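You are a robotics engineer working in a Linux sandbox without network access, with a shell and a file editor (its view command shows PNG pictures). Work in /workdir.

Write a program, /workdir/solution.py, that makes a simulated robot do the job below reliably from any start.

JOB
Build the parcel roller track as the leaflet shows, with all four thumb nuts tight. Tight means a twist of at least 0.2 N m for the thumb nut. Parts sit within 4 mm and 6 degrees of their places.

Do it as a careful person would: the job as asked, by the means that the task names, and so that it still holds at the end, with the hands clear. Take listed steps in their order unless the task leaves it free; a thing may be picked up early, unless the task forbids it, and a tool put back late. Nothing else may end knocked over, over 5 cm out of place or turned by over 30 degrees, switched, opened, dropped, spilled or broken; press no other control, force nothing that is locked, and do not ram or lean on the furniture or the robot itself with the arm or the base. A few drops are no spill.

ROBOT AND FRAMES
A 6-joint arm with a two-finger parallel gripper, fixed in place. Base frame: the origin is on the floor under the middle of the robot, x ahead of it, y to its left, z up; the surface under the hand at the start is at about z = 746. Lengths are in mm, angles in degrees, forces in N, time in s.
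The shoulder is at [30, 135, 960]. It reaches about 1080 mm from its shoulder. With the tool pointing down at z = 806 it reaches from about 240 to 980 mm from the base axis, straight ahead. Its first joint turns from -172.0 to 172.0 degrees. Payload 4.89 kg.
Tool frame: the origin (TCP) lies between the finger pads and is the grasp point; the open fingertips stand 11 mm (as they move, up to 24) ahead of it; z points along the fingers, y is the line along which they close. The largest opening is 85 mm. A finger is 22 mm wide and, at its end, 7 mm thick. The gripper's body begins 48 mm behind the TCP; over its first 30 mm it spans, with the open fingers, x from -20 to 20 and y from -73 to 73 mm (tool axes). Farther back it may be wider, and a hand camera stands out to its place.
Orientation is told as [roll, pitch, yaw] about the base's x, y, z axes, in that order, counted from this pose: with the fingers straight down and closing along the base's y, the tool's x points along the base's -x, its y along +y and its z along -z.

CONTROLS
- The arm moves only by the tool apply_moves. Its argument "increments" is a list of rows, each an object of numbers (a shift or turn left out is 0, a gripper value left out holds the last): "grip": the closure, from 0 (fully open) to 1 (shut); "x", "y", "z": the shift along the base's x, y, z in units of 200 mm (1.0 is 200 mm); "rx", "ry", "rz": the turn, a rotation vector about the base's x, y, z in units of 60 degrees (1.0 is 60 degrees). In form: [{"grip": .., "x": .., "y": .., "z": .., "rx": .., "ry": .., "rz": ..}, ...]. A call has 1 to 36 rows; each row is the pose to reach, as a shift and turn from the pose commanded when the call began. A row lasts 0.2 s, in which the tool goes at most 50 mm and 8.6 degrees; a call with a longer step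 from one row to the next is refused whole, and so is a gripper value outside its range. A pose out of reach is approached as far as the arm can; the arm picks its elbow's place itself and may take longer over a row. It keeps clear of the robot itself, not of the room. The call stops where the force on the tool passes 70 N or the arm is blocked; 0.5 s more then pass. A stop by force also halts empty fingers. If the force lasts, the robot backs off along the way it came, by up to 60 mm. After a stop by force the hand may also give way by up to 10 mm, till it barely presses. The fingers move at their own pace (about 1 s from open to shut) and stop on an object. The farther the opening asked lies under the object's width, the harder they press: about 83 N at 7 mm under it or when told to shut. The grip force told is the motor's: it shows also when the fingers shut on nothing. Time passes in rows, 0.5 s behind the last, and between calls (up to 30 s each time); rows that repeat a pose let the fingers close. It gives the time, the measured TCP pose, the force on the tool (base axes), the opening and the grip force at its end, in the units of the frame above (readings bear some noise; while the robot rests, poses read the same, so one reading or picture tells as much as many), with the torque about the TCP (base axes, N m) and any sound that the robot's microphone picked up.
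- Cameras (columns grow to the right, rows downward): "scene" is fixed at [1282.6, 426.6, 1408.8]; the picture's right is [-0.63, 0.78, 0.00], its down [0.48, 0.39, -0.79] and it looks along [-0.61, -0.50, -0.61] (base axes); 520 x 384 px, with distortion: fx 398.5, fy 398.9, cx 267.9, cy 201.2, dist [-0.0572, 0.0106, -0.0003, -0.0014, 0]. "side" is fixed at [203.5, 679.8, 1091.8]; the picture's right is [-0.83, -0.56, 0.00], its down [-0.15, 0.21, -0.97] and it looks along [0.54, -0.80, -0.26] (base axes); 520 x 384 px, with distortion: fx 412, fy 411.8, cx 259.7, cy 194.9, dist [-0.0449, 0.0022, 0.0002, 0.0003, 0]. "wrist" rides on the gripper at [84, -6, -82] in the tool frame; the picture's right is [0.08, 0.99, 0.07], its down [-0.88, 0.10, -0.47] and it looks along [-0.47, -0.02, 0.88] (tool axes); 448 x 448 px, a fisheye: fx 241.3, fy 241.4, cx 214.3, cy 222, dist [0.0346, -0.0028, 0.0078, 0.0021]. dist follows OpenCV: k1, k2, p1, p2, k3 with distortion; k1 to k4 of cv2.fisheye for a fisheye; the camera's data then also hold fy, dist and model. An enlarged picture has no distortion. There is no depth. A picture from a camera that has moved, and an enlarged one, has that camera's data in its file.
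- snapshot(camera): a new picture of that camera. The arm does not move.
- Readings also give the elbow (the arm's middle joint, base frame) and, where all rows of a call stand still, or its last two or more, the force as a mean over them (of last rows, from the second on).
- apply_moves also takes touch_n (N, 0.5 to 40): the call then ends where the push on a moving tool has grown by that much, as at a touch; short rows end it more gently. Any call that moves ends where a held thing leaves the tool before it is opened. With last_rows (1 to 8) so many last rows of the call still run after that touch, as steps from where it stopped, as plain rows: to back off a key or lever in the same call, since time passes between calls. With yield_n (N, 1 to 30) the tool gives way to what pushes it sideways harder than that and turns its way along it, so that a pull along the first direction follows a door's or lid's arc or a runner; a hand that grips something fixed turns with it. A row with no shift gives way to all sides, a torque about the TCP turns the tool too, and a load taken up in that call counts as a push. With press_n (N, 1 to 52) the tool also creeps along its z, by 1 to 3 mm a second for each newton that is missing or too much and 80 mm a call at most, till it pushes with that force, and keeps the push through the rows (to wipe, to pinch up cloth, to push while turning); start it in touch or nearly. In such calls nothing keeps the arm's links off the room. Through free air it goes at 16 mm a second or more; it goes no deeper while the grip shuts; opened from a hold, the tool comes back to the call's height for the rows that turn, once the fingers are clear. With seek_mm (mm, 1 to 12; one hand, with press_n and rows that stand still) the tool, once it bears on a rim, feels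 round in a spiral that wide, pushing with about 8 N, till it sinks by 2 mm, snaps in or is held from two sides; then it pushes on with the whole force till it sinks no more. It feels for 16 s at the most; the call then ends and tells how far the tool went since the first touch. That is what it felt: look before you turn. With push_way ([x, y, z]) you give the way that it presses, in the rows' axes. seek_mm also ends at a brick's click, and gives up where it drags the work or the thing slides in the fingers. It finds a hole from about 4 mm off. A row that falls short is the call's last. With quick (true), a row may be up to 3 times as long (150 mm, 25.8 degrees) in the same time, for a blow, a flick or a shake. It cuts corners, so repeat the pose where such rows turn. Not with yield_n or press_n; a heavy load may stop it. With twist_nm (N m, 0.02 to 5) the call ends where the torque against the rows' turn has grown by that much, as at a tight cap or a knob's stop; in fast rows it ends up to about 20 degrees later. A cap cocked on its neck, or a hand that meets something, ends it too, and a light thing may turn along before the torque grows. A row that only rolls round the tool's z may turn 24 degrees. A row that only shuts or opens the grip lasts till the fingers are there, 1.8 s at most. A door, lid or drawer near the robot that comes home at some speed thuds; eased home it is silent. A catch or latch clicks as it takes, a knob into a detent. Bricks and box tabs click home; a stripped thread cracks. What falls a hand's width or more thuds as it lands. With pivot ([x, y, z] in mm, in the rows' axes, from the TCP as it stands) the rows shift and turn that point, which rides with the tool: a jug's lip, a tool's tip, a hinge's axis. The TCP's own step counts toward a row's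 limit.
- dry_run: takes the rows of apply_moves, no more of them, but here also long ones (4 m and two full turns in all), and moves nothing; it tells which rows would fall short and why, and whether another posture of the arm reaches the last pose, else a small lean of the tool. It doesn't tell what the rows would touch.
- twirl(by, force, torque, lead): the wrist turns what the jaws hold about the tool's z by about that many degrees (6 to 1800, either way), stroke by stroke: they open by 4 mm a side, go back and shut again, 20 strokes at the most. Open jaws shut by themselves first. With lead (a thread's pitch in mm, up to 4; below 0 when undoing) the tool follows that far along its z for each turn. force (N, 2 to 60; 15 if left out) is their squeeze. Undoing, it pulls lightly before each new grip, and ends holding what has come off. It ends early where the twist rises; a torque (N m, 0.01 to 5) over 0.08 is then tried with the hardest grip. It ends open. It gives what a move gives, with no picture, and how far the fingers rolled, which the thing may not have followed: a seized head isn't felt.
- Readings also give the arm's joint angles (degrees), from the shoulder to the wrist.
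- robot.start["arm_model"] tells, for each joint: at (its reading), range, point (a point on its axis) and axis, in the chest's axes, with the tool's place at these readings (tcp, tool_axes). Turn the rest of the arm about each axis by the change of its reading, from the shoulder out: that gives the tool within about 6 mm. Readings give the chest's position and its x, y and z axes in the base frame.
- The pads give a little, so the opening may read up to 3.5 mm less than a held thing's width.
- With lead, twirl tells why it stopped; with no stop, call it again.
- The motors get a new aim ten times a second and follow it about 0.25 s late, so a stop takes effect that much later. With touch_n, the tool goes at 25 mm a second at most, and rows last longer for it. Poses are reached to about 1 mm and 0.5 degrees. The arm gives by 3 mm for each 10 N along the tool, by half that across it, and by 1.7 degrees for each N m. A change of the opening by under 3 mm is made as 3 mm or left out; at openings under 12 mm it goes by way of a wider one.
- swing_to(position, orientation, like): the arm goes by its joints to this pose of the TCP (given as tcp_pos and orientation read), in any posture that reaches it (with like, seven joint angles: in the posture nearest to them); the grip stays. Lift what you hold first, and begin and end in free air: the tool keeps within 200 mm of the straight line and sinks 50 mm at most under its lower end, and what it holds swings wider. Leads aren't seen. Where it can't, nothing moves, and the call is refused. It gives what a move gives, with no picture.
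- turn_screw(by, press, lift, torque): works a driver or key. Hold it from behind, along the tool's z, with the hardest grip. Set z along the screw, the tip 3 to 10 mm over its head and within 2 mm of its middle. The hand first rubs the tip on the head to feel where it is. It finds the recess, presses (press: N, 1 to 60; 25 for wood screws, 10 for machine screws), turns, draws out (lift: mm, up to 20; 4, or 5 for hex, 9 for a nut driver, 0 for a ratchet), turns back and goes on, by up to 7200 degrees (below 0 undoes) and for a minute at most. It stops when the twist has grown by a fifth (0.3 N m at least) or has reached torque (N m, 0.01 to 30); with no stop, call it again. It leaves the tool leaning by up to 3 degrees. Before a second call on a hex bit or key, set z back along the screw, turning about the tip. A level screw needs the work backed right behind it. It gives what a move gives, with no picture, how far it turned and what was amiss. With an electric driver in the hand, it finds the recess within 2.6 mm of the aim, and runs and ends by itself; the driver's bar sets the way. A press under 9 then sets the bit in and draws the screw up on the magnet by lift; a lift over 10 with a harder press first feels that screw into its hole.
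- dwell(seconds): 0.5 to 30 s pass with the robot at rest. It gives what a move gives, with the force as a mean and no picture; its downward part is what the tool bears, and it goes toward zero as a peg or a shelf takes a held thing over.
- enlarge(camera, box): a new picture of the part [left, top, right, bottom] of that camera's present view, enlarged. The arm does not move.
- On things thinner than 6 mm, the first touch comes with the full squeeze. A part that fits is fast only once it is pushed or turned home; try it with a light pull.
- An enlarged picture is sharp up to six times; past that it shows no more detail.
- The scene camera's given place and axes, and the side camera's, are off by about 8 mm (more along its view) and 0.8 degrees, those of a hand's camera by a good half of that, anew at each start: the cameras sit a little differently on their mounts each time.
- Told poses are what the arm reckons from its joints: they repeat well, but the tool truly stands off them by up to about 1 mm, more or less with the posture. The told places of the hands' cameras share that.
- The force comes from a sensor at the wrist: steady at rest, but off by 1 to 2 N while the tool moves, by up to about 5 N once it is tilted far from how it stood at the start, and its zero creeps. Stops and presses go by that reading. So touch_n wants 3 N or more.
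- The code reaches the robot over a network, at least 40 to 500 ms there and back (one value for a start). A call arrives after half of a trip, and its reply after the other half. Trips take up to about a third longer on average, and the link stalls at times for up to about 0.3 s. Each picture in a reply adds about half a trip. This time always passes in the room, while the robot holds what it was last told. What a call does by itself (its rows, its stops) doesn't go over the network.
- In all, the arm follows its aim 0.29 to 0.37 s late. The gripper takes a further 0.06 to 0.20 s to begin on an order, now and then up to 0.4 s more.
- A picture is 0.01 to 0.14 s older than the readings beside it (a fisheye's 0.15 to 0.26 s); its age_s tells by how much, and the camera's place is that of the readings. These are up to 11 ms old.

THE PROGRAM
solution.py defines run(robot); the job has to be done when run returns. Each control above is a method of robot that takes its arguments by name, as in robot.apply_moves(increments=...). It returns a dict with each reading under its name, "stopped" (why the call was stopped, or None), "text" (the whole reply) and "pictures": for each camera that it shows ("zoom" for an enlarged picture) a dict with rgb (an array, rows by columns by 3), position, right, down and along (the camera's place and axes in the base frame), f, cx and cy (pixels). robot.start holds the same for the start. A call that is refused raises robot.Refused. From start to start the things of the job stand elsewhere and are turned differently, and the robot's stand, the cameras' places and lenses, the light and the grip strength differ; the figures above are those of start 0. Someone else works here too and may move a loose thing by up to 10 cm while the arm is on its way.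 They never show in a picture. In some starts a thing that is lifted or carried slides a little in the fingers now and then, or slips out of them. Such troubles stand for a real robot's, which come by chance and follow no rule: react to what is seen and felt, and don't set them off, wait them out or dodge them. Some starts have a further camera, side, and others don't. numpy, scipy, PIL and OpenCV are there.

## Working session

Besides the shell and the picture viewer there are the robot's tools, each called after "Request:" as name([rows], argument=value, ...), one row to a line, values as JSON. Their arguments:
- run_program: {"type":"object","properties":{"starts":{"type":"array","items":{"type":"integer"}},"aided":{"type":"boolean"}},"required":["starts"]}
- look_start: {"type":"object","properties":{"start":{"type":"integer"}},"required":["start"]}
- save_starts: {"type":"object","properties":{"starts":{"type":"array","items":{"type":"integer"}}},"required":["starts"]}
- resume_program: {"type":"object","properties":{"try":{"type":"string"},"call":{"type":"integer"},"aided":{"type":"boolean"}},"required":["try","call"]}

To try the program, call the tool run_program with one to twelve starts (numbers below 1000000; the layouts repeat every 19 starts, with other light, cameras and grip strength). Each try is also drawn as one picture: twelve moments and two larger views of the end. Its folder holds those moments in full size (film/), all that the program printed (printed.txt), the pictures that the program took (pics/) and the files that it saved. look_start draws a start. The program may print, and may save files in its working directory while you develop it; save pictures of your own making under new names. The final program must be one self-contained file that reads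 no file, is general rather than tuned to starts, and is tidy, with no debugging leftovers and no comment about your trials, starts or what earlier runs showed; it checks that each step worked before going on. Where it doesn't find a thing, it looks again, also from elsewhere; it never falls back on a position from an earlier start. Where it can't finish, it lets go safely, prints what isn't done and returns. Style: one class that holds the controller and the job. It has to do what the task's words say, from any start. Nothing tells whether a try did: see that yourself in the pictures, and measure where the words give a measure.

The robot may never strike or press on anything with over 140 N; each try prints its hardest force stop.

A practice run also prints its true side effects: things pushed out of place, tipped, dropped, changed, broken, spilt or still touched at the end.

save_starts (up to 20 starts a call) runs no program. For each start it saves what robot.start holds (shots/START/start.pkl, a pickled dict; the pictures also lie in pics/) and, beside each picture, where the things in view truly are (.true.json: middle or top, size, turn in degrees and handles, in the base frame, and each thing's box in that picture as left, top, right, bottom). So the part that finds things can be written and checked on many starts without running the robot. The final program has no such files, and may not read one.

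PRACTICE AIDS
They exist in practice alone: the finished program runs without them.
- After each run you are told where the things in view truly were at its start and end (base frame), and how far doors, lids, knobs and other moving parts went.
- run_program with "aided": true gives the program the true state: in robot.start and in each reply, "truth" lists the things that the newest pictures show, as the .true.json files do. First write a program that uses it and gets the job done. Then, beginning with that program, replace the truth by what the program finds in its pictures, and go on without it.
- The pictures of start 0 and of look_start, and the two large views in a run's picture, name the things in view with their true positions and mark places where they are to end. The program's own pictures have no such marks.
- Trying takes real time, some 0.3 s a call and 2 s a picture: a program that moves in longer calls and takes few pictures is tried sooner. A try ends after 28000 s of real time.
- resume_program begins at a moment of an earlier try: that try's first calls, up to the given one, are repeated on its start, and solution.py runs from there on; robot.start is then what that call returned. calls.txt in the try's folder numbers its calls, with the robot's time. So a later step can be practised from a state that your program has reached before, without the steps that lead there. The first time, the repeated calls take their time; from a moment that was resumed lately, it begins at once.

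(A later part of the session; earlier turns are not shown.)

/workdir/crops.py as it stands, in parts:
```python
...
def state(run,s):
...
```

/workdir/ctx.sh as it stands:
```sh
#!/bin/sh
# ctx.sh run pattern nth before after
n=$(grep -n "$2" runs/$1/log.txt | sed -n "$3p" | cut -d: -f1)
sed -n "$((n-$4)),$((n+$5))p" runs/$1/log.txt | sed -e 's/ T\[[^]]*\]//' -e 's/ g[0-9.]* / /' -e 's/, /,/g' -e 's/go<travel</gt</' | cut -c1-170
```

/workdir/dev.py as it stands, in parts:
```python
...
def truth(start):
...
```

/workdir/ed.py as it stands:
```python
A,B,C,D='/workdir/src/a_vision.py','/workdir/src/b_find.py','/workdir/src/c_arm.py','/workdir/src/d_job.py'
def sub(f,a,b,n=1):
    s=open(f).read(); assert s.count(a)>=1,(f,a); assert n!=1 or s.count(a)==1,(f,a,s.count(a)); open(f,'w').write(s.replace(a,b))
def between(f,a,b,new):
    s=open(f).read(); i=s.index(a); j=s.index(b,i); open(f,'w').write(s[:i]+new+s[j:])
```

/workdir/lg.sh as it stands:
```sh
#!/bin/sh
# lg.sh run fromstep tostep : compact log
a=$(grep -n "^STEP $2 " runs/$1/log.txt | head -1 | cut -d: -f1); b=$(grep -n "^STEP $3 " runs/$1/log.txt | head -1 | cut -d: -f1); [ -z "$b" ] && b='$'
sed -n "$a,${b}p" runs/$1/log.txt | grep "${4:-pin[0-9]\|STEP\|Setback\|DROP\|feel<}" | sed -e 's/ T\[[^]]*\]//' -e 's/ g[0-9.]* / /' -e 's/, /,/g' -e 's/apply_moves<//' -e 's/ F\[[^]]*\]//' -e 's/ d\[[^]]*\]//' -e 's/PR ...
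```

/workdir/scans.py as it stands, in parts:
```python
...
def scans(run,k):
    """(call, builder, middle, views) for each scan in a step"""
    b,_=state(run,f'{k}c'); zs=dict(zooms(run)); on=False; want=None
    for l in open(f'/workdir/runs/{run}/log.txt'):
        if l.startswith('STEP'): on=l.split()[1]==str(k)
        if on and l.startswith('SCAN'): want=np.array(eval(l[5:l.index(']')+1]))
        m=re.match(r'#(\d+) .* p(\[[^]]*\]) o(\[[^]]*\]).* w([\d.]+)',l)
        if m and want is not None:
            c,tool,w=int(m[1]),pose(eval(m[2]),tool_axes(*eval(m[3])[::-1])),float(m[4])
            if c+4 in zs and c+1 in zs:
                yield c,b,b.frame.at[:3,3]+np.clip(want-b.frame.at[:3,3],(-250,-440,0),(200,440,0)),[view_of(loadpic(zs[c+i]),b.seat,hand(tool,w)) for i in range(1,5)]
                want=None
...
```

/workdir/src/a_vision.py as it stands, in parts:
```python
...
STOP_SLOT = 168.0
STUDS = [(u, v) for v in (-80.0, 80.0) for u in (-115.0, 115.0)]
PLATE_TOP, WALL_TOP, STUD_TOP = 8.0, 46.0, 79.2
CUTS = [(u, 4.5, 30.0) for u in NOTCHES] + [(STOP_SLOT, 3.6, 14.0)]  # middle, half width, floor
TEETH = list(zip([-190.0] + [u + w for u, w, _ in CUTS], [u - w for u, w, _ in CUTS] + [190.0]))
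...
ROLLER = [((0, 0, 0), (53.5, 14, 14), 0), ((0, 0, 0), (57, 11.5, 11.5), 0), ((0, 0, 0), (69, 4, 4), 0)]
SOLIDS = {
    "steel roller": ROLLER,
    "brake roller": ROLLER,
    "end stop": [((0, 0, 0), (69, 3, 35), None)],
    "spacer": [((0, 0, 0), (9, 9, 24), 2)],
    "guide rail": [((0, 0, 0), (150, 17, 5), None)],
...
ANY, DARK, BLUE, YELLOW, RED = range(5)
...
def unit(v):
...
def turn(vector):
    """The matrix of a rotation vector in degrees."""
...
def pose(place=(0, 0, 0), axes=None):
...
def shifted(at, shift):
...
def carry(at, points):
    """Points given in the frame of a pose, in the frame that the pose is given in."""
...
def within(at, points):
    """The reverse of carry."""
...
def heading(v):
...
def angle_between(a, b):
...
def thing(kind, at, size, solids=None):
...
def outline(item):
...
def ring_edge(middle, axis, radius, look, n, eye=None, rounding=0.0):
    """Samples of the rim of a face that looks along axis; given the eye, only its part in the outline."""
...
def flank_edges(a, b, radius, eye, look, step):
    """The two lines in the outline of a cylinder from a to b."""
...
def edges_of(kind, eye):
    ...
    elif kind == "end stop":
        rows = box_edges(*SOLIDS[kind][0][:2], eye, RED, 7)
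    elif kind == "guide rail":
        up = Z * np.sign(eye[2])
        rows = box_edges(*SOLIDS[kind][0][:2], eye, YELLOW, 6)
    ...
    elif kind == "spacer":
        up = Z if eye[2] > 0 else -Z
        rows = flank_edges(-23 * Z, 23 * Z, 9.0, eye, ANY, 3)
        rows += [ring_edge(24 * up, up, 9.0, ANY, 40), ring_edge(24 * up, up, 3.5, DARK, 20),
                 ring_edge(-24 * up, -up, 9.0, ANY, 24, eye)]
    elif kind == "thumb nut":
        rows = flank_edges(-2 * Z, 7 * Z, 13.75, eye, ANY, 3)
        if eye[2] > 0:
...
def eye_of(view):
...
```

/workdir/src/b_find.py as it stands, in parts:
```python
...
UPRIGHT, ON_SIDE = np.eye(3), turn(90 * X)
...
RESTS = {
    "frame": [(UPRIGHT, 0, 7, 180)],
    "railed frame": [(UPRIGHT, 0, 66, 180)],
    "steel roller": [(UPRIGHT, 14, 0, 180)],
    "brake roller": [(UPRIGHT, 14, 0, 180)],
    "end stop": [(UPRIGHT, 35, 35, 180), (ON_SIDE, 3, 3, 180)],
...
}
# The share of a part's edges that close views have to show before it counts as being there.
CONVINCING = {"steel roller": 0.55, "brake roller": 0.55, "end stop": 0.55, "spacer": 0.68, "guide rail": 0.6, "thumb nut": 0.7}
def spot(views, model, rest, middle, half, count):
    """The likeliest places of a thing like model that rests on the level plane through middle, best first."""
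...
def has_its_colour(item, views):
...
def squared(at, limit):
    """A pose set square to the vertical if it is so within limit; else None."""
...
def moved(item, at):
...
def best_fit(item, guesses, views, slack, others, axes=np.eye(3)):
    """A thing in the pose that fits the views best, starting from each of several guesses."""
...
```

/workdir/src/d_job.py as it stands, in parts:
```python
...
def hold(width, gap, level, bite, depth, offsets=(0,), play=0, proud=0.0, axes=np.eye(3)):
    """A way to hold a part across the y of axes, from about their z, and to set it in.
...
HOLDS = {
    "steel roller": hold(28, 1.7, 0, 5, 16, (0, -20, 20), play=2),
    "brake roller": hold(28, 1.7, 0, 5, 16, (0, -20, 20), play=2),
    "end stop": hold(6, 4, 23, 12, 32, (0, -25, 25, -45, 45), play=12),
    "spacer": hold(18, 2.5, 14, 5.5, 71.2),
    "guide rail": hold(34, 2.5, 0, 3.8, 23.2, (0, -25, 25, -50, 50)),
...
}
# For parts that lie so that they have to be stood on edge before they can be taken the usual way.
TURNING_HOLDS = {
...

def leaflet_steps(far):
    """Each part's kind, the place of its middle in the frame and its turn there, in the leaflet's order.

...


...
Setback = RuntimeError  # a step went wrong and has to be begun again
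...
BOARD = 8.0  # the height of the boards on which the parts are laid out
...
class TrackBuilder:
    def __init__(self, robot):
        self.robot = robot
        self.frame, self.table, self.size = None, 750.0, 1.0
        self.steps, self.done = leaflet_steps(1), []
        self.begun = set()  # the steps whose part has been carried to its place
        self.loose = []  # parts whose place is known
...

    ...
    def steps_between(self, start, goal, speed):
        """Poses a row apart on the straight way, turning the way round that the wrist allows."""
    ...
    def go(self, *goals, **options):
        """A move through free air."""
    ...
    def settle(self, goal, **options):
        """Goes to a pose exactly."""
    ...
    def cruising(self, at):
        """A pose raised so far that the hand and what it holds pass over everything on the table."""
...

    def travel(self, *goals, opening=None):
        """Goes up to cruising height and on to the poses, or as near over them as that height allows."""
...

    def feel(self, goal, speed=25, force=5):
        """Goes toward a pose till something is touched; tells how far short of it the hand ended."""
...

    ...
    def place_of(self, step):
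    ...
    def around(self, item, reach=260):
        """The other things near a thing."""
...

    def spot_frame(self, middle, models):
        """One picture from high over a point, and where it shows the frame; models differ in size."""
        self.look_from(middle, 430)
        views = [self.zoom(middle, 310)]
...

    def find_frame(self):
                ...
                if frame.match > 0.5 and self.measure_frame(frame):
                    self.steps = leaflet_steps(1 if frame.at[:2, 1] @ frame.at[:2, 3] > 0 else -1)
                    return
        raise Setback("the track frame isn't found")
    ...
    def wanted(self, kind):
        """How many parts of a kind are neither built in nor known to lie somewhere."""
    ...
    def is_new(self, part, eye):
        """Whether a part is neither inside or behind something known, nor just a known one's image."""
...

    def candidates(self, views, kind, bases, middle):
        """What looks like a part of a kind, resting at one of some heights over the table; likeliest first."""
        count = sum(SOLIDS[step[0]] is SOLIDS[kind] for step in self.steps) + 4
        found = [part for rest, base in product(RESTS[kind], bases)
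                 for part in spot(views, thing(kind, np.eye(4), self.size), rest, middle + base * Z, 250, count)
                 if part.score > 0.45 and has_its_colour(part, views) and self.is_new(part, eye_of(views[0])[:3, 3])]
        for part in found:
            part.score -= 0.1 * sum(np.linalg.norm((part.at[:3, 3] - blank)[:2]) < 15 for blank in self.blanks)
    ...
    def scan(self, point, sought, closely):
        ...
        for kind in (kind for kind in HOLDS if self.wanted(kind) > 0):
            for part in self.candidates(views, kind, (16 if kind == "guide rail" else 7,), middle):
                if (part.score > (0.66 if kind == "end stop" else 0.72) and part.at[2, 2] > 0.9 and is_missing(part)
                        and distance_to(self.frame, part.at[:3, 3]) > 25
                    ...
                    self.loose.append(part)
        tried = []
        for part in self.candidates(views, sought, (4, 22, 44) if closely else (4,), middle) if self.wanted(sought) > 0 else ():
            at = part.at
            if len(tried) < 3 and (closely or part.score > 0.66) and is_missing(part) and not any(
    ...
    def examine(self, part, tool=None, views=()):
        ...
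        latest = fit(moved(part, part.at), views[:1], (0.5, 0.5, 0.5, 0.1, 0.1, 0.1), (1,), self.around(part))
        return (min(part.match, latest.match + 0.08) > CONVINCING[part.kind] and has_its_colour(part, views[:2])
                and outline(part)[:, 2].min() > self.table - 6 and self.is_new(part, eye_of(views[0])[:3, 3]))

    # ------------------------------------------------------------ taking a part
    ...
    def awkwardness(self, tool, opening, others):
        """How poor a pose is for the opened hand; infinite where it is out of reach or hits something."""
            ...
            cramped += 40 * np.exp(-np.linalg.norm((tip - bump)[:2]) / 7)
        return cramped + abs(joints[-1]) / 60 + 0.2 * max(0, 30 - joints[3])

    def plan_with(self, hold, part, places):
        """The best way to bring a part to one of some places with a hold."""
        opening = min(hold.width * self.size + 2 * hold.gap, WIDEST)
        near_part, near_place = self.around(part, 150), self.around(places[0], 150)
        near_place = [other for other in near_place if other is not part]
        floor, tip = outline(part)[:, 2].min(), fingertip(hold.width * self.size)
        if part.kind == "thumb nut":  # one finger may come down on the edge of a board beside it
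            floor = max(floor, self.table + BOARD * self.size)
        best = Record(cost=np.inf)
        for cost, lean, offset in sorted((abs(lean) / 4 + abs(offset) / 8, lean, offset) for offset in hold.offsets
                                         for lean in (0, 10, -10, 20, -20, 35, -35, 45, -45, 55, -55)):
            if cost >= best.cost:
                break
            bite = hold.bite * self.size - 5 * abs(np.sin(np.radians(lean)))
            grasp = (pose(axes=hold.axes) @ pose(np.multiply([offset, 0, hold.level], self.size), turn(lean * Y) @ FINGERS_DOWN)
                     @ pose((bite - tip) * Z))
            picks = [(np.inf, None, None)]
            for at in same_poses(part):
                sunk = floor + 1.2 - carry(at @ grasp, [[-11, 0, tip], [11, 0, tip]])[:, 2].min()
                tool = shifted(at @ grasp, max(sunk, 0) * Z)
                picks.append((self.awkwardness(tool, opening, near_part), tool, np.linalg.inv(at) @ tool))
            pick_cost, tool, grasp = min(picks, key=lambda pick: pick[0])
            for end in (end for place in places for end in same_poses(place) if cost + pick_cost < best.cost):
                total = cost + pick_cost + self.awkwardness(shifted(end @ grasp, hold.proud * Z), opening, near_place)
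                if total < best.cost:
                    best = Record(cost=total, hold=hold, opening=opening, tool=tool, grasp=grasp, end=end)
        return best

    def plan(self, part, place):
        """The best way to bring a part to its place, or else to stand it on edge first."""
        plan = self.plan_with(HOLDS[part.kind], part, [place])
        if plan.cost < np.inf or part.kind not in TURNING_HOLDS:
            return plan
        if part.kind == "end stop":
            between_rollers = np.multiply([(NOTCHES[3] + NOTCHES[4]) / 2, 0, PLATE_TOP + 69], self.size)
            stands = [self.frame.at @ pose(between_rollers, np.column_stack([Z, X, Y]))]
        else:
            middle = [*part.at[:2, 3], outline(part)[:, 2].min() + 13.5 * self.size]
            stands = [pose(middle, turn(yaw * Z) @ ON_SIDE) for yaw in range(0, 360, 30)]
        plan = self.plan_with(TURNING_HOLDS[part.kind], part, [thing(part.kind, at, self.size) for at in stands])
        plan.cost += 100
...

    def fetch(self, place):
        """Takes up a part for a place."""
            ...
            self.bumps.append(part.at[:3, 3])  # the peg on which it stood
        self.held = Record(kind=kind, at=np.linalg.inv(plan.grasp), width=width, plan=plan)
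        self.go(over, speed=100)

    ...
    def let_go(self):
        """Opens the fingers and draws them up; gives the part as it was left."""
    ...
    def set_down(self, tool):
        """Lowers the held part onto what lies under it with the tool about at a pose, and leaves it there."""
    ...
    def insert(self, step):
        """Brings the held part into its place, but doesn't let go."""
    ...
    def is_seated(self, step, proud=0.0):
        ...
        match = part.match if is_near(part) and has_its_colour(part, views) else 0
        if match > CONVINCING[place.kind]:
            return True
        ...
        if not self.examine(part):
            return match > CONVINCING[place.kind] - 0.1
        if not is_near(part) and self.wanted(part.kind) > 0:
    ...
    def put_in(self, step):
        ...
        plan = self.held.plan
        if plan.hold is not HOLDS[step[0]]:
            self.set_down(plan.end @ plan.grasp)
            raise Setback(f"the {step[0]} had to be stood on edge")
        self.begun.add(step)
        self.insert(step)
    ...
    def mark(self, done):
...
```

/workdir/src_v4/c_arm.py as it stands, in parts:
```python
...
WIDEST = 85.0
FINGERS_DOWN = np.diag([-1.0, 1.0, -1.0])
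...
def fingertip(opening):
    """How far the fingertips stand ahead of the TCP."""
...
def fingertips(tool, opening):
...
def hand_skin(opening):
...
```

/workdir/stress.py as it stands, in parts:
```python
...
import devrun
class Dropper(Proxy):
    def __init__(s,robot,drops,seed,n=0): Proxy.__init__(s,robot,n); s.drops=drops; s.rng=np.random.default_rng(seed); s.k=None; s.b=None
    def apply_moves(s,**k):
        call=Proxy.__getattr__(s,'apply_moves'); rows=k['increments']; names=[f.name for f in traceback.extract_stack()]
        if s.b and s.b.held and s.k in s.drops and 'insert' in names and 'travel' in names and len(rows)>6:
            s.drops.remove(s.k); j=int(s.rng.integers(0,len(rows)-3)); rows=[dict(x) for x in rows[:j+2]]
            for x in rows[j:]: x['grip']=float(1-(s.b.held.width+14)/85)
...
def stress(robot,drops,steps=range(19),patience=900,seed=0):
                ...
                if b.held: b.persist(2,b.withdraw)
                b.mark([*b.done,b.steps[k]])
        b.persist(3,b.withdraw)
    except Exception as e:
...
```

View /tmp/m.png

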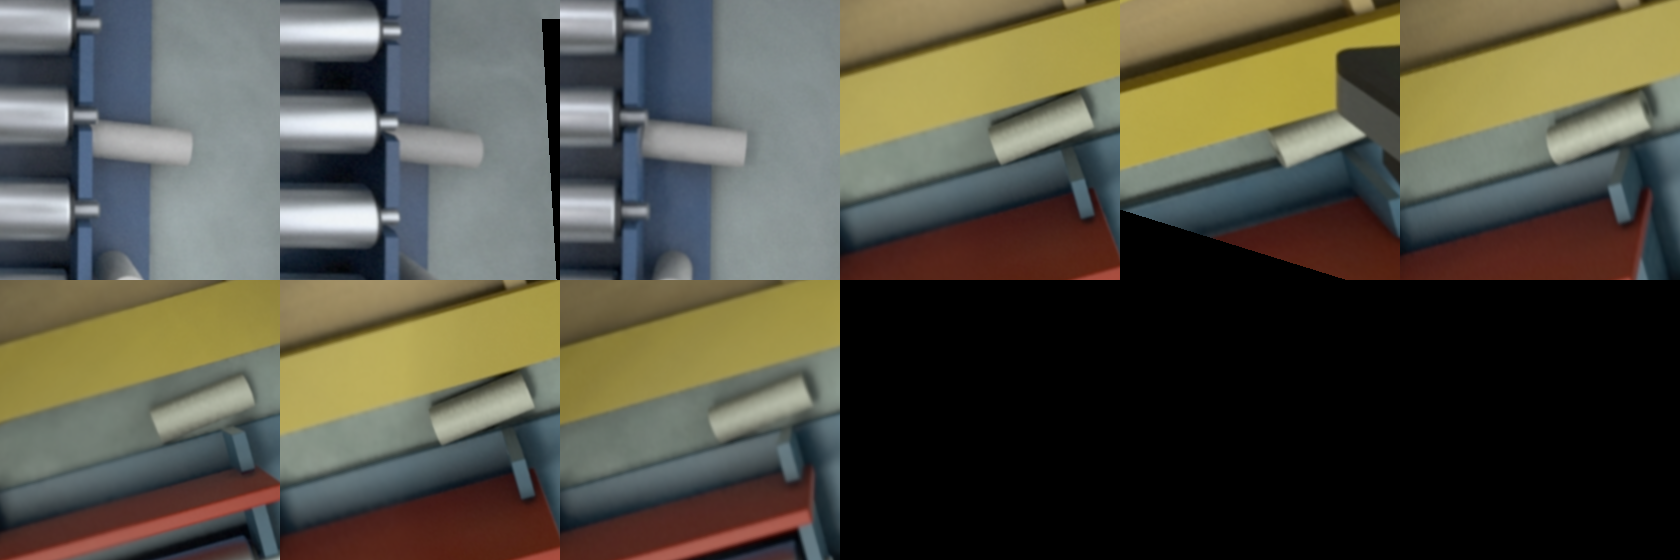

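```bash
cd /workdir && rm -rf src_v5 && cp -r src src_v5 && cat > t44.py <<'E'
import sys; sys.path.insert(0,'/workdir')
from scans import *
for run,k,kind,P in (('026_start13',12,'spacer',(747,44)),('026_start8',12,'spacer',(588,-367)),('026_start1',10,'spacer',(668,-323)),('026_start1',11,'spacer',(485,5)),('026_start1',12,'spacer',(481,-85)),('026_start4',12,'spacer',(897,121)),('026_start4',9,'spacer',(828,178)),('026_start13',12,'spacer',(667,-168)),
   ('026_start13',18,'thumb nut',(552,94)),('026_start8',17,'thumb nut',(422,-392)),('026_start1',15,'thumb nut',(580,-296)),('026_start8',6,'steel roller',(618,159)),('026_start8',3,'steel roller',(656,76))):
    out=[]; t=time.time()
    for c,b,mid,vs in list(scans(run,k))[:18]:
        if np.abs(mid[:2]-P).max()>200 or len(out)>3: continue
        b.loose=[p for p in b.loose if np.linalg.norm(p.at[:2,3]-P)>15]; b.blanks=[]
        C=b.candidates(vs,kind,(4,22,44),mid)
        near=[(i,round(float(p.score),2)) for i,p in enumerate(C) if np.linalg.norm(p.at[:2,3]-P)<15]
        far=[round(float(p.score),2) for p in C if np.linalg.norm(p.at[:2,3]-P)>30]
        out.append(f'{near[:1]} vs {far[:1]}')
    print(run,k,kind,' '.join(out),round((time.time()-t)/max(len(out),1),1))
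E
python3 t44.py; python3 - <<'E'
import sys; sys.path.insert(0,'/workdir')
from ed import *
sub(A,'''        rows = flank_edges(-23 * Z, 23 * Z, 9.0, eye, ANY, 3)
        rows += [ring_edge(24 * up, up, 9.0, ANY, 40), ring_edge(24 * up, up, 3.5, DARK, 20),
                 ring_edge(-24 * up, -up, 9.0, ANY, 24, eye)]
''','''        rows = flank_edges(-23 * Z, 23 * Z, 9.0, eye, ANY, 3) + [ring_edge(-24 * up, -up, 9.0, ANY, 24, eye)]
        if angle_between(eye - 24 * up, up) < 78:
            rows += [ring_edge(24 * up, up, 9.0, ANY, 40), ring_edge(24 * up, up, 3.5, DARK, 20)]
        else:
            rows.append(ring_edge(24 * up, up, 9.0, ANY, 24, eye))
''')
sub(D,'''        count = sum(SOLIDS[step[0]] is SOLIDS[kind] for step in self.steps) + 4
''','')
sub(D,"middle + base * Z, 250, count)","middle + base * Z, 250, 50)")
E
echo; python3 t44.py
```

```text
026_start13 12 spacer [] vs [0.72] [] vs [0.6] [] vs [0.72] 9.9
026_start8 12 spacer [(0, 0.77)] vs [0.68] [(29, 0.47)] vs [0.72] [(2, 0.68)] vs [0.68] [(1, 0.7)] vs [0.71] 10.1
026_start1 10 spacer [] vs [0.72] [] vs [0.7] [(0, 0.75)] vs [0.67] 9.9
026_start1 11 spacer [(0, 0.77)] vs [0.69] 9.2
026_start1 12 spacer [(0, 0.73)] vs [0.7] 9.3
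026_start4 12 spacer [(0, 0.74)] vs [0.73] 10.6
026_start4 9 spacer [] vs [0.73] [] vs [0.72] [(4, 0.74)] vs [0.76] 9.4
026_start13 12 spacer [] vs [0.66] [] vs [0.62] [] vs [0.69] [] vs [0.72] 9.8
026_start13 18 thumb nut [(0, 0.82)] vs [0.76] [(0, 0.82)] vs [0.77] [] vs [0.76] [] vs [0.76] 9.9
026_start8 17 thumb nut [(11, 0.5)] vs [0.78] [(0, 0.64)] vs [] [] vs [0.72] [(0, 0.74)] vs [0.68] 10.5
026_start1 15 thumb nut [(0, 0.87)] vs [0.75] 10.2
026_start8 6 steel roller [(0, 0.72)] vs [0.67] [(0, 0.8)] vs [0.58] [(1, 0.74)] vs [0.73] [(0, 0.76)] vs [0.67] 1.2
026_start8 3 steel roller [(1, 0.77)] vs [0.81] 1.1

026_start13 12 spacer [(0, 0.74)] vs [0.74] [] vs [0.77] [(0, 0.78)] vs [0.75] 8.4
026_start8 12 spacer [(0, 0.86)] vs [0.68] [(6, 0.63)] vs [0.71] [(0, 0.78)] vs [0.7] [(0, 0.78)] vs [0.7] 8.1
026_start1 10 spacer [(0, 0.81)] vs [0.76] [(0, 0.8)] vs [0.72] [(0, 0.86)] vs [0.72] 7.9
026_start1 11 spacer [(0, 0.87)] vs [0.7] 7.9
026_start1 12 spacer [(0, 0.85)] vs [0.74] 7.7
026_start4 12 spacer [(0, 0.84)] vs [0.8] 9.2
026_start4 9 spacer [(0, 0.85)] vs [0.76] [(0, 0.77)] vs [0.72] [(0, 0.84)] vs [0.81] 8.0
026_start13 12 spacer [] vs [0.66] [] vs [0.7] [(2, 0.73)] vs [0.76] [(1, 0.74)] vs [0.74] 8.1
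026_start13 18 thumb nut [(0, 0.82)] vs [0.76] [(0, 0.82)] vs [0.77] [] vs [0.76] [] vs [0.76] 10.3
026_start8 17 thumb nut [(24, 0.68)] vs [0.78] [(45, 0.66)] vs [0.71] [] vs [0.73] [(0, 0.74)] vs [0.71] 10.3
026_start1 15 thumb nut [(0, 0.87)] vs [0.75] 10.2
026_start8 6 steel roller [(0, 0.72)] vs [0.67] [(0, 0.8)] vs [0.58] [(1, 0.74)] vs [0.73] [(0, 0.76)] vs [0.67] 1.3
026_start8 3 steel roller [(1, 0.77)] vs [0.81] 1.3
```

```bash
cd /workdir && cat > /tmp/q.py <<'E'
import sys,re; sys.path.insert(0,'/workdir')
from dev import *
for s in range(19):
    T=truth(s); f=[t for t in T if t['name']=='track frame'][0]; c=np.array(f['centre'][:2])
    D=np.array([np.array(t['centre'][:2])-c for t in T if t['name'] in HOLDS])
    run=[r for r in sorted(glob.glob('/workdir/runs/02[245]_start*')+glob.glob('/workdir/runs/01[6-9]_start*')) if int(r.split('start')[-1])%19==s and 'STEP 18' in open(r+'/log.txt').read()]
    P=np.array([eval(m) for m in re.findall(r' p(\[[^]]*\])',open(run[-1]+'/log.txt').read())]) if run else np.array([[*c,0]])
    P=P[P[:,2]<f['centre'][2]+170][:,:2]-c
    e=lambda D:np.hypot(np.maximum(D[:,0],0)/330,D[:,1]/520).max()
    print(s,'parts x',D[:,0].min(),D[:,0].max(),'y',D[:,1].min(),D[:,1].max(),'ell %.2f'%e(D),'| hand %.2f'%e(P),P[:,1].min().round(),P[:,1].max().round(),P[:,0].max().round())
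E
python3 /tmp/q.py; for i in 1 2; do ./ctx.sh 026_start1 "passed its limit at" $((2*i-1)) 2 0; done; python3 -c "
from dev import *
print([t['centre'] for t in truth(1) if t['name'] in('track frame','end stop')])"
```

```text
0 parts x -171.0 149.0 y -453.0 360.0 ell 0.87 | hand 0.97 -503.0 359.0 150.0
1 parts x -276.0 144.0 y -437.0 331.0 ell 0.84 | hand 0.86 -445.0 378.0 145.0
2 parts x -226.0 200.0 y -479.0 346.0 ell 0.97 | hand 0.98 -480.0 384.0 245.0
3 parts x -215.0 131.0 y -444.0 306.0 ell 0.91 | hand 0.94 -463.0 356.0 195.0
4 parts x -268.0 106.0 y -453.0 361.0 ell 0.89 | hand 0.89 -453.0 383.0 155.0
5 parts x -220.0 136.0 y -434.0 329.0 ell 0.83 | hand 0.84 -435.0 373.0 137.0
6 parts x -195.0 106.0 y -465.0 377.0 ell 0.90 | hand 0.90 -466.0 421.0 128.0
7 parts x -262.0 145.0 y -466.0 369.0 ell 0.90 | hand 0.90 -466.0 396.0 179.0
8 parts x -257.0 196.0 y -473.0 340.0 ell 0.91 | hand 0.91 -473.0 400.0 195.0
9 parts x -269.0 113.0 y -494.0 335.0 ell 0.95 | hand 0.95 -495.0 375.0 144.0
10 parts x -184.0 157.0 y -460.0 366.0 ell 0.89 | hand 0.00 0.0 0.0 0.0
11 parts x -210.0 186.0 y -473.0 349.0 ell 0.91 | hand 0.92 -476.0 407.0 186.0
12 parts x -210.0 59.0 y -447.0 358.0 ell 0.87 | hand 0.99 -517.0 398.0 151.0
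13 parts x -212.0 124.0 y -431.0 365.0 ell 0.88 | hand 0.90 -469.0 403.0 169.0
14 parts x -206.0 71.0 y -450.0 367.0 ell 0.87 | hand 0.90 -468.0 421.0 133.0
15 parts x -232.0 94.0 y -464.0 350.0 ell 0.89 | hand 1.06 -550.0 411.0 129.0
16 parts x -256.0 63.0 y -434.0 317.0 ell 0.83 | hand 0.84 -435.0 360.0 142.0
17 parts x -205.0 104.0 y -442.0 300.0 ell 0.91 | hand 0.91 -441.0 346.0 190.0
18 parts x -283.0 203.0 y -400.0 309.0 ell 0.79 | hand 0.87 -454.0 367.0 204.0
   fit:examine416 thumb nut m0.00 sc0.00 at[689.1,-372.7,826.6] d[0.0,0.0,0.0] a[0.0,0.0,0.0]
#1387 t3066 apply_moves<go<travel 11r d[74.4,-302.4,-50.1]  p[761.6,-688.5,907.5] o[-26.9,-14.4,-19.7] F[-2.3,-0.6,-0.5] w85.1 
#1389 t3069 apply_moves<go<travel 10r d[-66.0,-61.9,8.6]  p[718.2,-728.8,928.0] o[3.9,-26.4,-43.6] F[-2.2,6.8,2.9] w79.7 stopped in row 10: the force on the tool passed i
#1533 t3427 apply_moves<go<travel 10r d[60.4,-292.6,-32.0]  p[747.7,-694.7,924.9] o[-26.8,-14.4,-20.6] F[-0.9,0.2,-0.1] w85.1 
   extra {'stops so far': '1,the hardest at 72 N'}
#1535 t3430 apply_moves<go<travel 10r d[-66.8,-60.8,8.8]  p[710.8,-726.6,946.6] o[1.7,-25.9,-41.6] F[-1.3,6.0,3.2] w82.9 stopped in row 8: the force on the tool passed it
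[[620.0, -101.0, 789.0], [592.0, -531.0, 792.0]]
```

```bash
cd /workdir && python3 - <<'E'
import sys; sys.path.insert(0,'/workdir')
from ed import *
# thresholds
between(B,"# The share of a part's edges","\n\ndef spot",'''# The share of a part's edges that close views have to show before it counts as being there: lying level, and askew.
CONVINCING = {"steel roller": (0.55, 0.57), "brake roller": (0.55, 0.55), "end stop": (0.55, 0.62),
              "spacer": (0.68, 0.8), "guide rail": (0.6, 0.6), "thumb nut": (0.7, 0.8)}
''')
sub(D,'''        return (min(part.match, latest.match + 0.08) > CONVINCING[part.kind] and has_its_colour(part, views[:2])
                and outline(part)[:, 2].min() > self.table - 6 and self.is_new(part, eye_of(views[0])[:3, 3]))
''','''        for roller in (other for other in self.around(part, 40) if other.solids is ROLLER):  # it may have rolled closer
            seen = best_fit(roller, [roller.at], views[:2], (5, 5, 5, 0.01, 0.01, 3), self.around(roller))
            if seen.match > CONVINCING[roller.kind][0]:
                roller.at = seen.at
        return (min(part.match, latest.match + 0.08) > CONVINCING[part.kind][squared(part.at, 3) is None]
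                and has_its_colour(part, views[:2]) and outline(part)[:, 2].min() > self.table - 6
                and self.is_new(part, eye_of(views[0])[:3, 3]))
''')
sub(D,"if match > CONVINCING[place.kind]:","if match > CONVINCING[place.kind][0]:")
sub(D,"return match > CONVINCING[place.kind] - 0.1","return match > CONVINCING[place.kind][0] - 0.1")
# candidates
between(D,"    def candidates(","        for part in found:",'''    def candidates(self, views, kind, bases, middle, count):
        """What looks like a part of a kind, resting at one of some heights over the table; likeliest first."""
        found = [part for rest, base in product(RESTS[kind], bases)
                 for part in spot(views, thing(kind, np.eye(4), self.size), rest, middle + base * Z, 250, count)
                 if part.score > 0.45 and self.remoteness(part.at) < 1.12
                 and has_its_colour(part, views) and self.is_new(part, eye_of(views[0])[:3, 3])]
''')
sub(D,'''            for part in self.candidates(views, kind, (16 if kind == "guide rail" else 7,), middle):
''','''            count = sum(SOLIDS[step[0]] is SOLIDS[kind] for step in self.steps) + 4
            for part in self.candidates(views, kind, (16 if kind == "guide rail" else 7,), middle, count):
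''')
sub(D,'''        tried = []
        for part in self.candidates(views, sought, (4, 22, 44) if closely else (4,), middle) if self.wanted(sought) > 0 else ():
''','''        if self.wanted(sought) <= 0:
            return
        tried = []
        for part in self.candidates(views, sought, (4, 22, 44) if closely else (4,), middle, 50):
''')
# guarded travel
between(D,"    def travel(","    def feel(",'''    def remoteness(self, at):
        """How far a pose lies from the frame's middle, with 1 at the rim of the area over which the kit is spread."""
        x, y, _ = at[:3, 3] - self.frame.at[:3, 3] if self.frame else (0, 0, 0)
        return np.hypot(max(x, 0) / 330, y / 520)

    def travel(self, *goals, opening=None):
        """Goes up to cruising height and on to the poses, or as near over them as that height allows.
        Going out beyond the kit, where the room is unknown, it creeps and stops at a touch."""
        steps = [self.cruising(self.aim)]
        for goal in goals:
            steps += self.steps_between(steps[-1], self.cruising(goal), 220)
        rim = max(1, self.remoteness(self.aim) + 0.01)
        free = next((k for k, step in enumerate(steps) if self.remoteness(step) > rim), len(steps))
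        self.go(*map(self.cruising, steps[:free]), opening=opening)
        if steps[free:]:
            self.go(*map(self.cruising, steps[free:]), touch_n=12)

''')
# holds
between(D,"# For parts that lie so that","def leaflet_steps",'''# Further holds, for parts that lie so that they can't be brought to their places in one go.
OTHER_HOLDS = {
    "end stop": [hold(70, 3, 35, 6, 32, axes=np.column_stack([Y, Z, X]))],
    "spacer": [hold(48, 3, 0, 5, 0, axes=np.column_stack([Y, Z, X]))],
    "thumb nut": [hold(27.5, 2.5, 0, 9, 0, axes=turn(90 * Y))],
}
LEANS = (0, 10, -10, 20, -20, 35, -35, 45, -45, 55, -55, 70, -70, 90, -90)


def same_poses(item, rolls=(0,)):
    """The poses in which a part would look as it does; of a round part, those with y level or rolled off it by rolls."""
    axes, spin = item.at[:3, :3], item.solids[0][2]
    if spin is None:
        return [item.at @ pose(axes=turn(180 * flip)) for flip in (0 * X, X, Y, Z)]
    poses = []
    for axis in [axes[:, spin]] if item.kind == "thumb nut" else [axes[:, spin], -axes[:, spin]]:
        if abs(axis[2]) > 0.9:
            others = [turn((heading(axes[:, 0]) + yaw) * Z) @ X for yaw in range(0, 360, 15)]
        else:
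            others = [turn((roll + flip) * axis) @ Z for roll, flip in product(rolls, (0, 180))]
        for y in unit(np.cross(axis, others)):
            columns = [np.cross(y, axis), y, axis] if spin == 2 else [axis, y, np.cross(axis, y)]
            poses.append(pose(item.at[:3, 3], np.column_stack(columns)))
    return poses


def way_out(tool):
    """The steepest way up along the fingers' pads."""
    return unit(Z - tool[2, 1] * tool[:3, 1])


''')
sub(D,"return cramped + abs(joints[-1]) / 60","return cramped + 45 * abs(tool[2, 1]) + abs(joints[-1]) / 60")
between(D,"    def plan_with(","    def fetch(",'''    def plan_with(self, hold, part, places):
        """The best way to bring a part to one of some places with a hold."""
        opening = min(hold.width * self.size + 2 * hold.gap, WIDEST)
        near_part, near_place = self.around(part, 150), self.around(places[0], 150)
        near_place = [other for other in near_place if other is not part]
        floor, tip = outline(part)[:, 2].min(), fingertip(hold.width * self.size)
        if part.kind == "thumb nut":  # one finger may come down on the edge of a board beside it
            floor = max(floor, self.table + BOARD * self.size)
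        corners = list(product((-11, 11), (-opening / 2 - 7, opening / 2 + 7), [tip]))
        best = Record(cost=np.inf)
        for cost, lean, offset in sorted((abs(lean) / 4 + abs(offset) / 8, lean, offset)
                                         for lean, offset in product(LEANS, hold.offsets)):
            if cost >= best.cost:
                break
            bite = hold.bite * self.size - 5 * np.sin(np.radians(min(abs(lean), 90 - abs(lean))))
            grasp = (pose(axes=hold.axes) @ pose(np.multiply([offset, 0, hold.level], self.size), turn(lean * Y) @ FINGERS_DOWN)
                     @ pose((bite - tip) * Z))
            picks = [(np.inf, None, None)]
            for at in same_poses(part, (0, 15, -15)):
                sunk = floor + 1.2 - carry(at @ grasp, corners)[:, 2].min()
                tool = shifted(at @ grasp, max(sunk, 0) * way_out(at @ grasp))
                picks.append((self.awkwardness(tool, opening, near_part), tool, np.linalg.inv(at) @ tool))
            pick_cost, tool, grasp = min(picks, key=lambda pick: pick[0])
            for end in (end for place in places for end in same_poses(place) if cost + pick_cost < best.cost):
                total = cost + pick_cost + self.awkwardness(shifted(end @ grasp, hold.proud * Z), opening, near_place)
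                if total < best.cost:
                    best = Record(cost=total, hold=hold, opening=opening, tool=tool, grasp=grasp, end=end)
        return best

    def stopovers(self, part):
        """Where a part can be put to take it afresh, as sets of places, the most helpful set first."""
        def on_table(axes):
            height = -outline(moved(part, pose(axes=axes)))[:, 2].min()
            return [moved(part, self.frame.at @ pose([0, -143 * self.size * self.far, height], turn(yaw * Z) @ axes)) for yaw in (0, 180)]

        if part.kind == "end stop" and abs(part.at[2, 1]) > 0.5:  # on its short edge, in the slot of one wall
            yield [moved(part, self.frame.at @ pose(np.multiply([STOP_SLOT, v, 83], self.size), np.column_stack([Z, X, Y])))
                   for v in (-62, 62)]
        if part.kind == "thumb nut" and part.at[2, 2] < -0.3:
            yield on_table(turn(90 * Y))
        places = on_table(squared(part.at, 90)[:3, :3] if part.kind == "thumb nut" else turn(90 * Y) if part.kind == "spacer"
                          else RESTS[part.kind][-1][0])
        if np.linalg.norm((places[0].at - part.at)[:2, 3]) > 20:
            yield places

    def plan(self, part, place):
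        """The best way to bring a part to its place, or else to a stopover."""
        plan = self.plan_with(HOLDS[part.kind], part, [place])
        plan.final = plan.cost < np.inf
        for places in self.stopovers(part):
            if plan.cost == np.inf:
                plan = min((self.plan_with(hold, part, places) for hold in (HOLDS[part.kind], *OTHER_HOLDS.get(part.kind, ()))),
                           key=lambda each: each.cost)
                plan.cost, plan.final = plan.cost + 100, False
        return plan

    def reach_for(self, part, tool, opening):
        """Lowers the opened fingers round a part; gives the pose over it from which they came."""
        up = way_out(tool)
        height = max(self.table + 62 * self.size, outline(part)[:, 2].max()) + 10 - carry(tool, hand_skin(30))[:, 2].min()
        over = shifted(tool, height / up[2] * up)
        self.travel(over, opening=opening)
        self.settle(over)
        short, enough = self.feel(tool), 2.3 + 0.3 * part.reaches
        for aside in (1.5, -1.5):  # a finger may get past a neighbour by keeping closer to the part
            if enough < short < 10:
                goal = shifted(tool, aside * tool[:3, 1])
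                self.go(shifted(self.aim, 3 * up), shifted(goal, (short + 3) * up))
                short = self.feel(goal)
        if short > enough:
            self.bumps += list(fingertips(self.tool, opening))
            self.go(over)
            raise Setback(f"the fingers met something beside the {part.kind}")
        return over

''')
sub(D,'''        self.held = Record(kind=kind, at=np.linalg.inv(plan.grasp), width=width, plan=plan)
''','''        shortfall = pose(within(plan.tool, self.aim[:3, 3]) * [1, 0, 1])
        self.held = Record(kind=kind, at=np.linalg.inv(plan.grasp @ shortfall), width=width, plan=plan)
''')
sub(D,'''        if plan.hold is not HOLDS[step[0]]:
            self.set_down(plan.end @ plan.grasp)
            raise Setback(f"the {step[0]} had to be stood on edge")
''','''        if not plan.final:
            if plan.end[2, 3] > self.table + WALL_TOP:
                self.insert(step)
                self.loose.append(self.let_go())
            else:
                self.set_down(plan.end @ plan.grasp)
            raise Setback(f"the {step[0]} has to be taken afresh")
''')
sub(D,'''                    self.steps = leaflet_steps(1 if frame.at[:2, 1] @ frame.at[:2, 3] > 0 else -1)
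''','''                    self.far = 1 if frame.at[:2, 1] @ frame.at[:2, 3] > 0 else -1
                    self.steps = leaflet_steps(self.far)
''')
sub(D,'''        self.frame, self.table, self.size = None, 750.0, 1.0
        self.steps, self.done = leaflet_steps(1), []
''','''        self.frame, self.table, self.size, self.far = None, 750.0, 1.0, 1
        self.steps, self.done = leaflet_steps(self.far), []
''')
sub(A,"PLATE_TOP, WALL_TOP, STUD_TOP = 8.0, 46.0, 79.2","WALL_TOP, STUD_TOP = 46.0, 79.2")
E
grep -n "PLATE_TOP\|TURNING" src/*.py
cat > t45.py <<'E'
import sys; sys.path.insert(0,'/workdir')
from scans import *
def B(run,k):
    b,_=state(run,f'{k}c'); b.far=1 if b.frame.at[:2,1]@b.frame.at[:2,3]>0 else -1; b.bumps=[]; return b
def show(tag,b,p,k):
    place=b.place_of(b.steps[k]); b.loose=[q for q in b.loose if np.linalg.norm((q.at-p.at)[:2,3])>12]
    for i in range(4):
        t=time.time(); pl=b.plan(p,place); t=time.time()-t
        if pl.cost==np.inf: print(tag,i,'none',round(t,1)); return
        e=pl.end@pl.grasp
        print(tag,i,'cost %.1f'%pl.cost,'w',pl.hold.width,'tilt %.0f roll %.0f -> %.0f'%(angle_between(pl.tool[:3,2],-Z),np.degrees(pl.tool[2,1]),angle_between(e[:3,2],-Z)),'end',within(b.frame.at,pl.end[:3,3]).round(),pl.end[2,:3].round(1),pl.final,round(t,1))
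        if pl.final: return
        p=moved(p,pl.end)
b=B('026_start8',5); br=b.loose[2]; br.at=pose([654.5,148.5,781.5],br.at[:3,:3]); p=b.loose[0]; p.at=pose([618.4,158.8,781.7],p.at[:3,:3])
show('mid',b,p,5); b.loose=[br]; show('outer',b,p,5)
b=B('026_start8',12); show('crack',b,thing('spacer',pose([588,-367,b.table+9],turn(-20*Z)@turn(90*Y)),b.size),12)
b=B('026_start4',12); show('leaflet',b,thing('spacer',pose([897,121,749],turn(10*Z)@turn(90*Y)),b.size),12)
b=B('026_start13',12); show('rim',b,thing('spacer',pose([747,44,b.table+17],turn(5*Z)@turn(90*Y)),b.size),12)
b=B('026_start13',18); show('nut',b,thing('thumb nut',pose([552.5,94.1,768],turn(180*X)),b.size),18)
b=B('026_start4',8); show('stop',b,thing('end stop',pose([739,-11,789.5],turn(30*Z)@ON_SIDE),b.size),8)
for r in ('025_start50','024_start46','025_start52','022_start56','022_start45'):
    b=B(r,8); show(r+' stop',b,thing('end stop',b.frame.at@pose([0,0,51*b.size],turn(40*Z)@ON_SIDE),b.size),8)
    b=B(r,18); show(r+' nut',b,thing('thumb nut',b.frame.at@pose([60,130*b.far,8*b.size],turn(180*X)),b.size),18)
E
python3 t45.py
```

```text
mid 0 cost 71.8 w 28 tilt 15 roll -15 -> 0 end [46. -0. 35.] [-0.  0.  1.] True 2.0
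outer 0 cost 40.3 w 28 tilt 15 roll -15 -> 0 end [46. -0. 35.] [-0.  0.  1.] True 2.2
crack 0 cost 122.1 w 48 tilt 0 roll 0 -> 0 end [   0. -147.    9.] [ 1.  0. -0.] False 2.2
crack 1 cost 14.0 w 18 tilt 45 roll 0 -> 45 end [118. -82.  33.] [-0. -0.  1.] True 1.4
leaflet 0 cost 18.3 w 18 tilt 35 roll 0 -> 55 end [110. -77.  31.] [-0. -0.  1.] True 1.2
rim 0 cost 15.8 w 18 tilt 35 roll 0 -> 55 end [117. -82.  33.] [-0.  0.  1.] True 0.7
nut 0 cost 133.5 w 27.5 tilt 45 roll -0 -> 45 end [  -0. -146.    8.] [ 0.  0. -1.] False 3.7
nut 1 none 1.7
stop 0 cost 120.9 w 70 tilt 45 roll -0 -> 45 end [161. -59.  79.] [ 1.  0. -0.] False 0.4
stop 1 cost 9.4 w 6 tilt 55 roll -0 -> 35 end [161.   0.  47.] [-0. -0.  1.] True 0.1
025_start50 stop 0 cost 112.9 w 70 tilt 55 roll -0 -> 35 end [155. -57.  77.] [ 1. -0. -0.] False 0.3
025_start50 stop 1 cost 10.8 w 6 tilt 55 roll 0 -> 35 end [155.   0.  45.] [-0.  0.  1.] True 0.1
025_start50 nut 0 cost 116.1 w 27.5 tilt 45 roll -0 -> 45 end [  -0. -132.    7.] [ 0. -0. -1.] False 3.1
025_start50 nut 1 none 1.6
024_start46 stop 0 cost 114.2 w 70 tilt 55 roll -0 -> 35 end [172. -64.  85.] [ 1.  0. -0.] False 0.4
024_start46 stop 1 cost 9.8 w 6 tilt 55 roll -0 -> 35 end [172.   0.  50.] [-0. -0.  1.] True 0.1
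024_start46 nut 0 cost 116.3 w 27.5 tilt 45 roll 0 -> 45 end [   0. -147.    8.] [ 0. -0. -1.] False 3.0
024_start46 nut 1 none 1.6
025_start52 stop 0 cost 115.6 w 70 tilt 45 roll -0 -> 45 end [159.  59.  79.] [ 1. -0. -0.] False 0.4
025_start52 stop 1 cost 9.6 w 6 tilt 55 roll 0 -> 35 end [159.  -0.  46.] [-0.  0.  1.] True 0.1
025_start52 nut 0 cost 123.4 w 27.5 tilt 0 roll 0 -> 0 end [  -0. -135.    8.] [ 0.  0. -1.] False 5.2
025_start52 nut 1 none 1.6
022_start56 stop 0 cost 115.1 w 70 tilt 45 roll -0 -> 45 end [158. -58.  78.] [ 1. -0. -0.] False 0.5
022_start56 stop 1 cost 9.9 w 6 tilt 55 roll 0 -> 35 end [158.  -0.  46.] [-0.  0.  1.] True 0.1
022_start56 nut 0 cost 121.3 w 27.5 tilt 45 roll 0 -> 45 end [   0. -134.    8.] [ 0. -0. -1.] False 3.4
022_start56 nut 1 none 1.6
022_start45 stop 0 cost 114.5 w 70 tilt 45 roll -0 -> 45 end [169. -62.  83.] [ 1.  0. -0.] False 0.5
022_start45 stop 1 cost 12.0 w 6 tilt 55 roll 0 -> 35 end [169.   0.  49.] [-0. -0.  1.] True 0.4
022_start45 nut 0 cost 123.9 w 27.5 tilt 0 roll -0 -> 0 end [  -0. -144.    8.] [ 0.  0. -1.] False 3.6
022_start45 nut 1 none 1.6
```

```bash
cd /workdir && python3 - <<'E'
import sys; sys.path.insert(0,'/workdir')
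from ed import *
between(D,"    def stopovers(","    def plan(self",'''    def stopovers(self, part):
        """Where a part can be put to take it afresh, as sets of places, the most helpful set first."""
        def resting(axes, *spots):
            height = -outline(moved(part, pose(axes=axes)))[:, 2].min()
            return [moved(part, self.frame.at @ pose(np.multiply(spot, self.size) + height * Z, turn(yaw * Z) @ axes))
                    for spot, yaw in product(spots, (0, 180))]

        on_rail, before_frame = (0, -80 * self.far, RAIL_TOP), (0, -143 * self.far, 0)
        if part.kind == "end stop" and abs(part.at[2, 1]) > 0.5:  # on its short edge, in the slot of one wall
            yield resting(np.column_stack([Z, X, Y]), (STOP_SLOT, -62, SLOT_FLOOR), (STOP_SLOT, 62, SLOT_FLOOR))
        if part.kind == "thumb nut":
            if part.at[2, 2] < -0.3:
                yield resting(ON_SIDE, on_rail)
            in_the_open = resting(turn(180 * X) if part.at[2, 2] < -0.7 else ON_SIDE, on_rail)
        else:
            in_the_open = resting(turn(90 * Y) if part.kind == "spacer" else RESTS[part.kind][-1][0], before_frame)
        if np.linalg.norm((in_the_open[0].at - part.at)[:3, 3]) > 15:
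            yield in_the_open

''')
sub(A,"WALL_TOP, STUD_TOP = 46.0, 79.2","SLOT_FLOOR, WALL_TOP, RAIL_TOP, STUD_TOP = 14.0, 46.0, 66.0, 79.2")
sub(A,"(STOP_SLOT, 3.6, 14.0)","(STOP_SLOT, 3.6, SLOT_FLOOR)")
sub(D,'''            if plan.end[2, 3] > self.table + WALL_TOP:
''','''            if step[0] == "end stop" and abs(plan.end[2, 1]) < 0.5:
''')
E
python3 t45.py | grep -v stop
```

```text
mid 0 cost 71.8 w 28 tilt 15 roll -15 -> 0 end [46. -0. 35.] [-0.  0.  1.] True 2.0
outer 0 cost 40.3 w 28 tilt 15 roll -15 -> 0 end [46. -0. 35.] [-0.  0.  1.] True 2.2
crack 0 cost 122.1 w 48 tilt 0 roll 0 -> 0 end [   0. -147.    9.] [ 1.  0. -0.] False 2.2
crack 1 cost 14.0 w 18 tilt 45 roll 0 -> 45 end [118. -82.  33.] [-0. -0.  1.] True 1.4
leaflet 0 cost 18.3 w 18 tilt 35 roll 0 -> 55 end [110. -77.  31.] [-0. -0.  1.] True 1.2
rim 0 cost 15.8 w 18 tilt 35 roll 0 -> 55 end [117. -82.  33.] [-0.  0.  1.] True 0.7
nut 0 cost 139.4 w 27.5 tilt 45 roll -0 -> 45 end [ -0. -82.  81.] [1. 0. 0.] False 1.5
nut 1 cost 12.5 w 27.5 tilt 55 roll 0 -> 35 end [117. -82.  76.] [-0.  0.  1.] True 1.0
025_start50 nut 0 cost 121.9 w 27.5 tilt 45 roll -0 -> 45 end [ -0. -74.  74.] [1. 0. 0.] False 1.2
025_start50 nut 1 cost 15.4 w 27.5 tilt 45 roll 0 -> 45 end [106. -74.  68.] [-0. -0.  1.] True 1.8
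024_start46 nut 0 cost 121.5 w 27.5 tilt 45 roll 0 -> 45 end [  0. -82.  82.] [ 1. -0.  0.] False 1.1
024_start46 nut 1 cost 13.6 w 27.5 tilt 45 roll 0 -> 45 end [118. -82.  76.] [-0. -0.  1.] True 1.8
025_start52 nut 0 cost 133.6 w 27.5 tilt 45 roll 0 -> 45 end [ -0. -76.  75.] [ 1. -0.  0.] False 1.5
025_start52 nut 1 cost 13.4 w 27.5 tilt 45 roll 0 -> 45 end [109. -76.  70.] [-0. -0.  1.] True 1.4
022_start56 nut 0 cost 127.9 w 27.5 tilt 45 roll 0 -> 45 end [  0. -75.  75.] [ 1. -0.  0.] False 1.5
022_start56 nut 1 cost 14.0 w 27.5 tilt 45 roll 0 -> 45 end [108. -75.  69.] [-0. -0.  1.] True 1.5
022_start45 nut 0 cost 124.3 w 27.5 tilt 0 roll -0 -> 0 end [ -0. -80.  74.] [ 0. -0. -1.] False 3.6
022_start45 nut 1 cost 122.6 w 27.5 tilt 55 roll -0 -> 35 end [ -0. -80.  80.] [1. 0. 0.] False 2.2
022_start45 nut 2 cost 12.9 w 27.5 tilt 55 roll 0 -> 35 end [116. -80.  74.] [-0. -0.  1.] True 1.4
```

```bash
cd /workdir && python3 - <<'E'
import sys; sys.path.insert(0,'/workdir')
from ed import *
S='/workdir/stress.py'
sub(S,"s.b.held and s.k in s.drops","s.b.held and s.b.held.plan.final and s.k in s.drops")
sub(S,"j=int(s.rng.integers(0,len(rows)-3))","j=int(s.rng.uniform(*WHEN.get(s.b.held.kind,(0,1)))*(len(rows)-3))")
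sub(S,"class Dropper","WHEN={'end stop':(.35,1),'spacer':(.2,.6),'thumb nut':(.15,.5)}\nclass Dropper")
sub(S,"                b.mark([*b.done,b.steps[k]])\n","                if k>=9: break\n                b.mark([*b.done,b.steps[k]])\n")
E
cat > solution.py <<'E'
import sys; sys.path.insert(0,'/workdir')
from stress import *
def run(robot): stress(robot,[8,8,12,18,18,18,18],patience=1000,seed=100)
E
```

```text
(no output)
```

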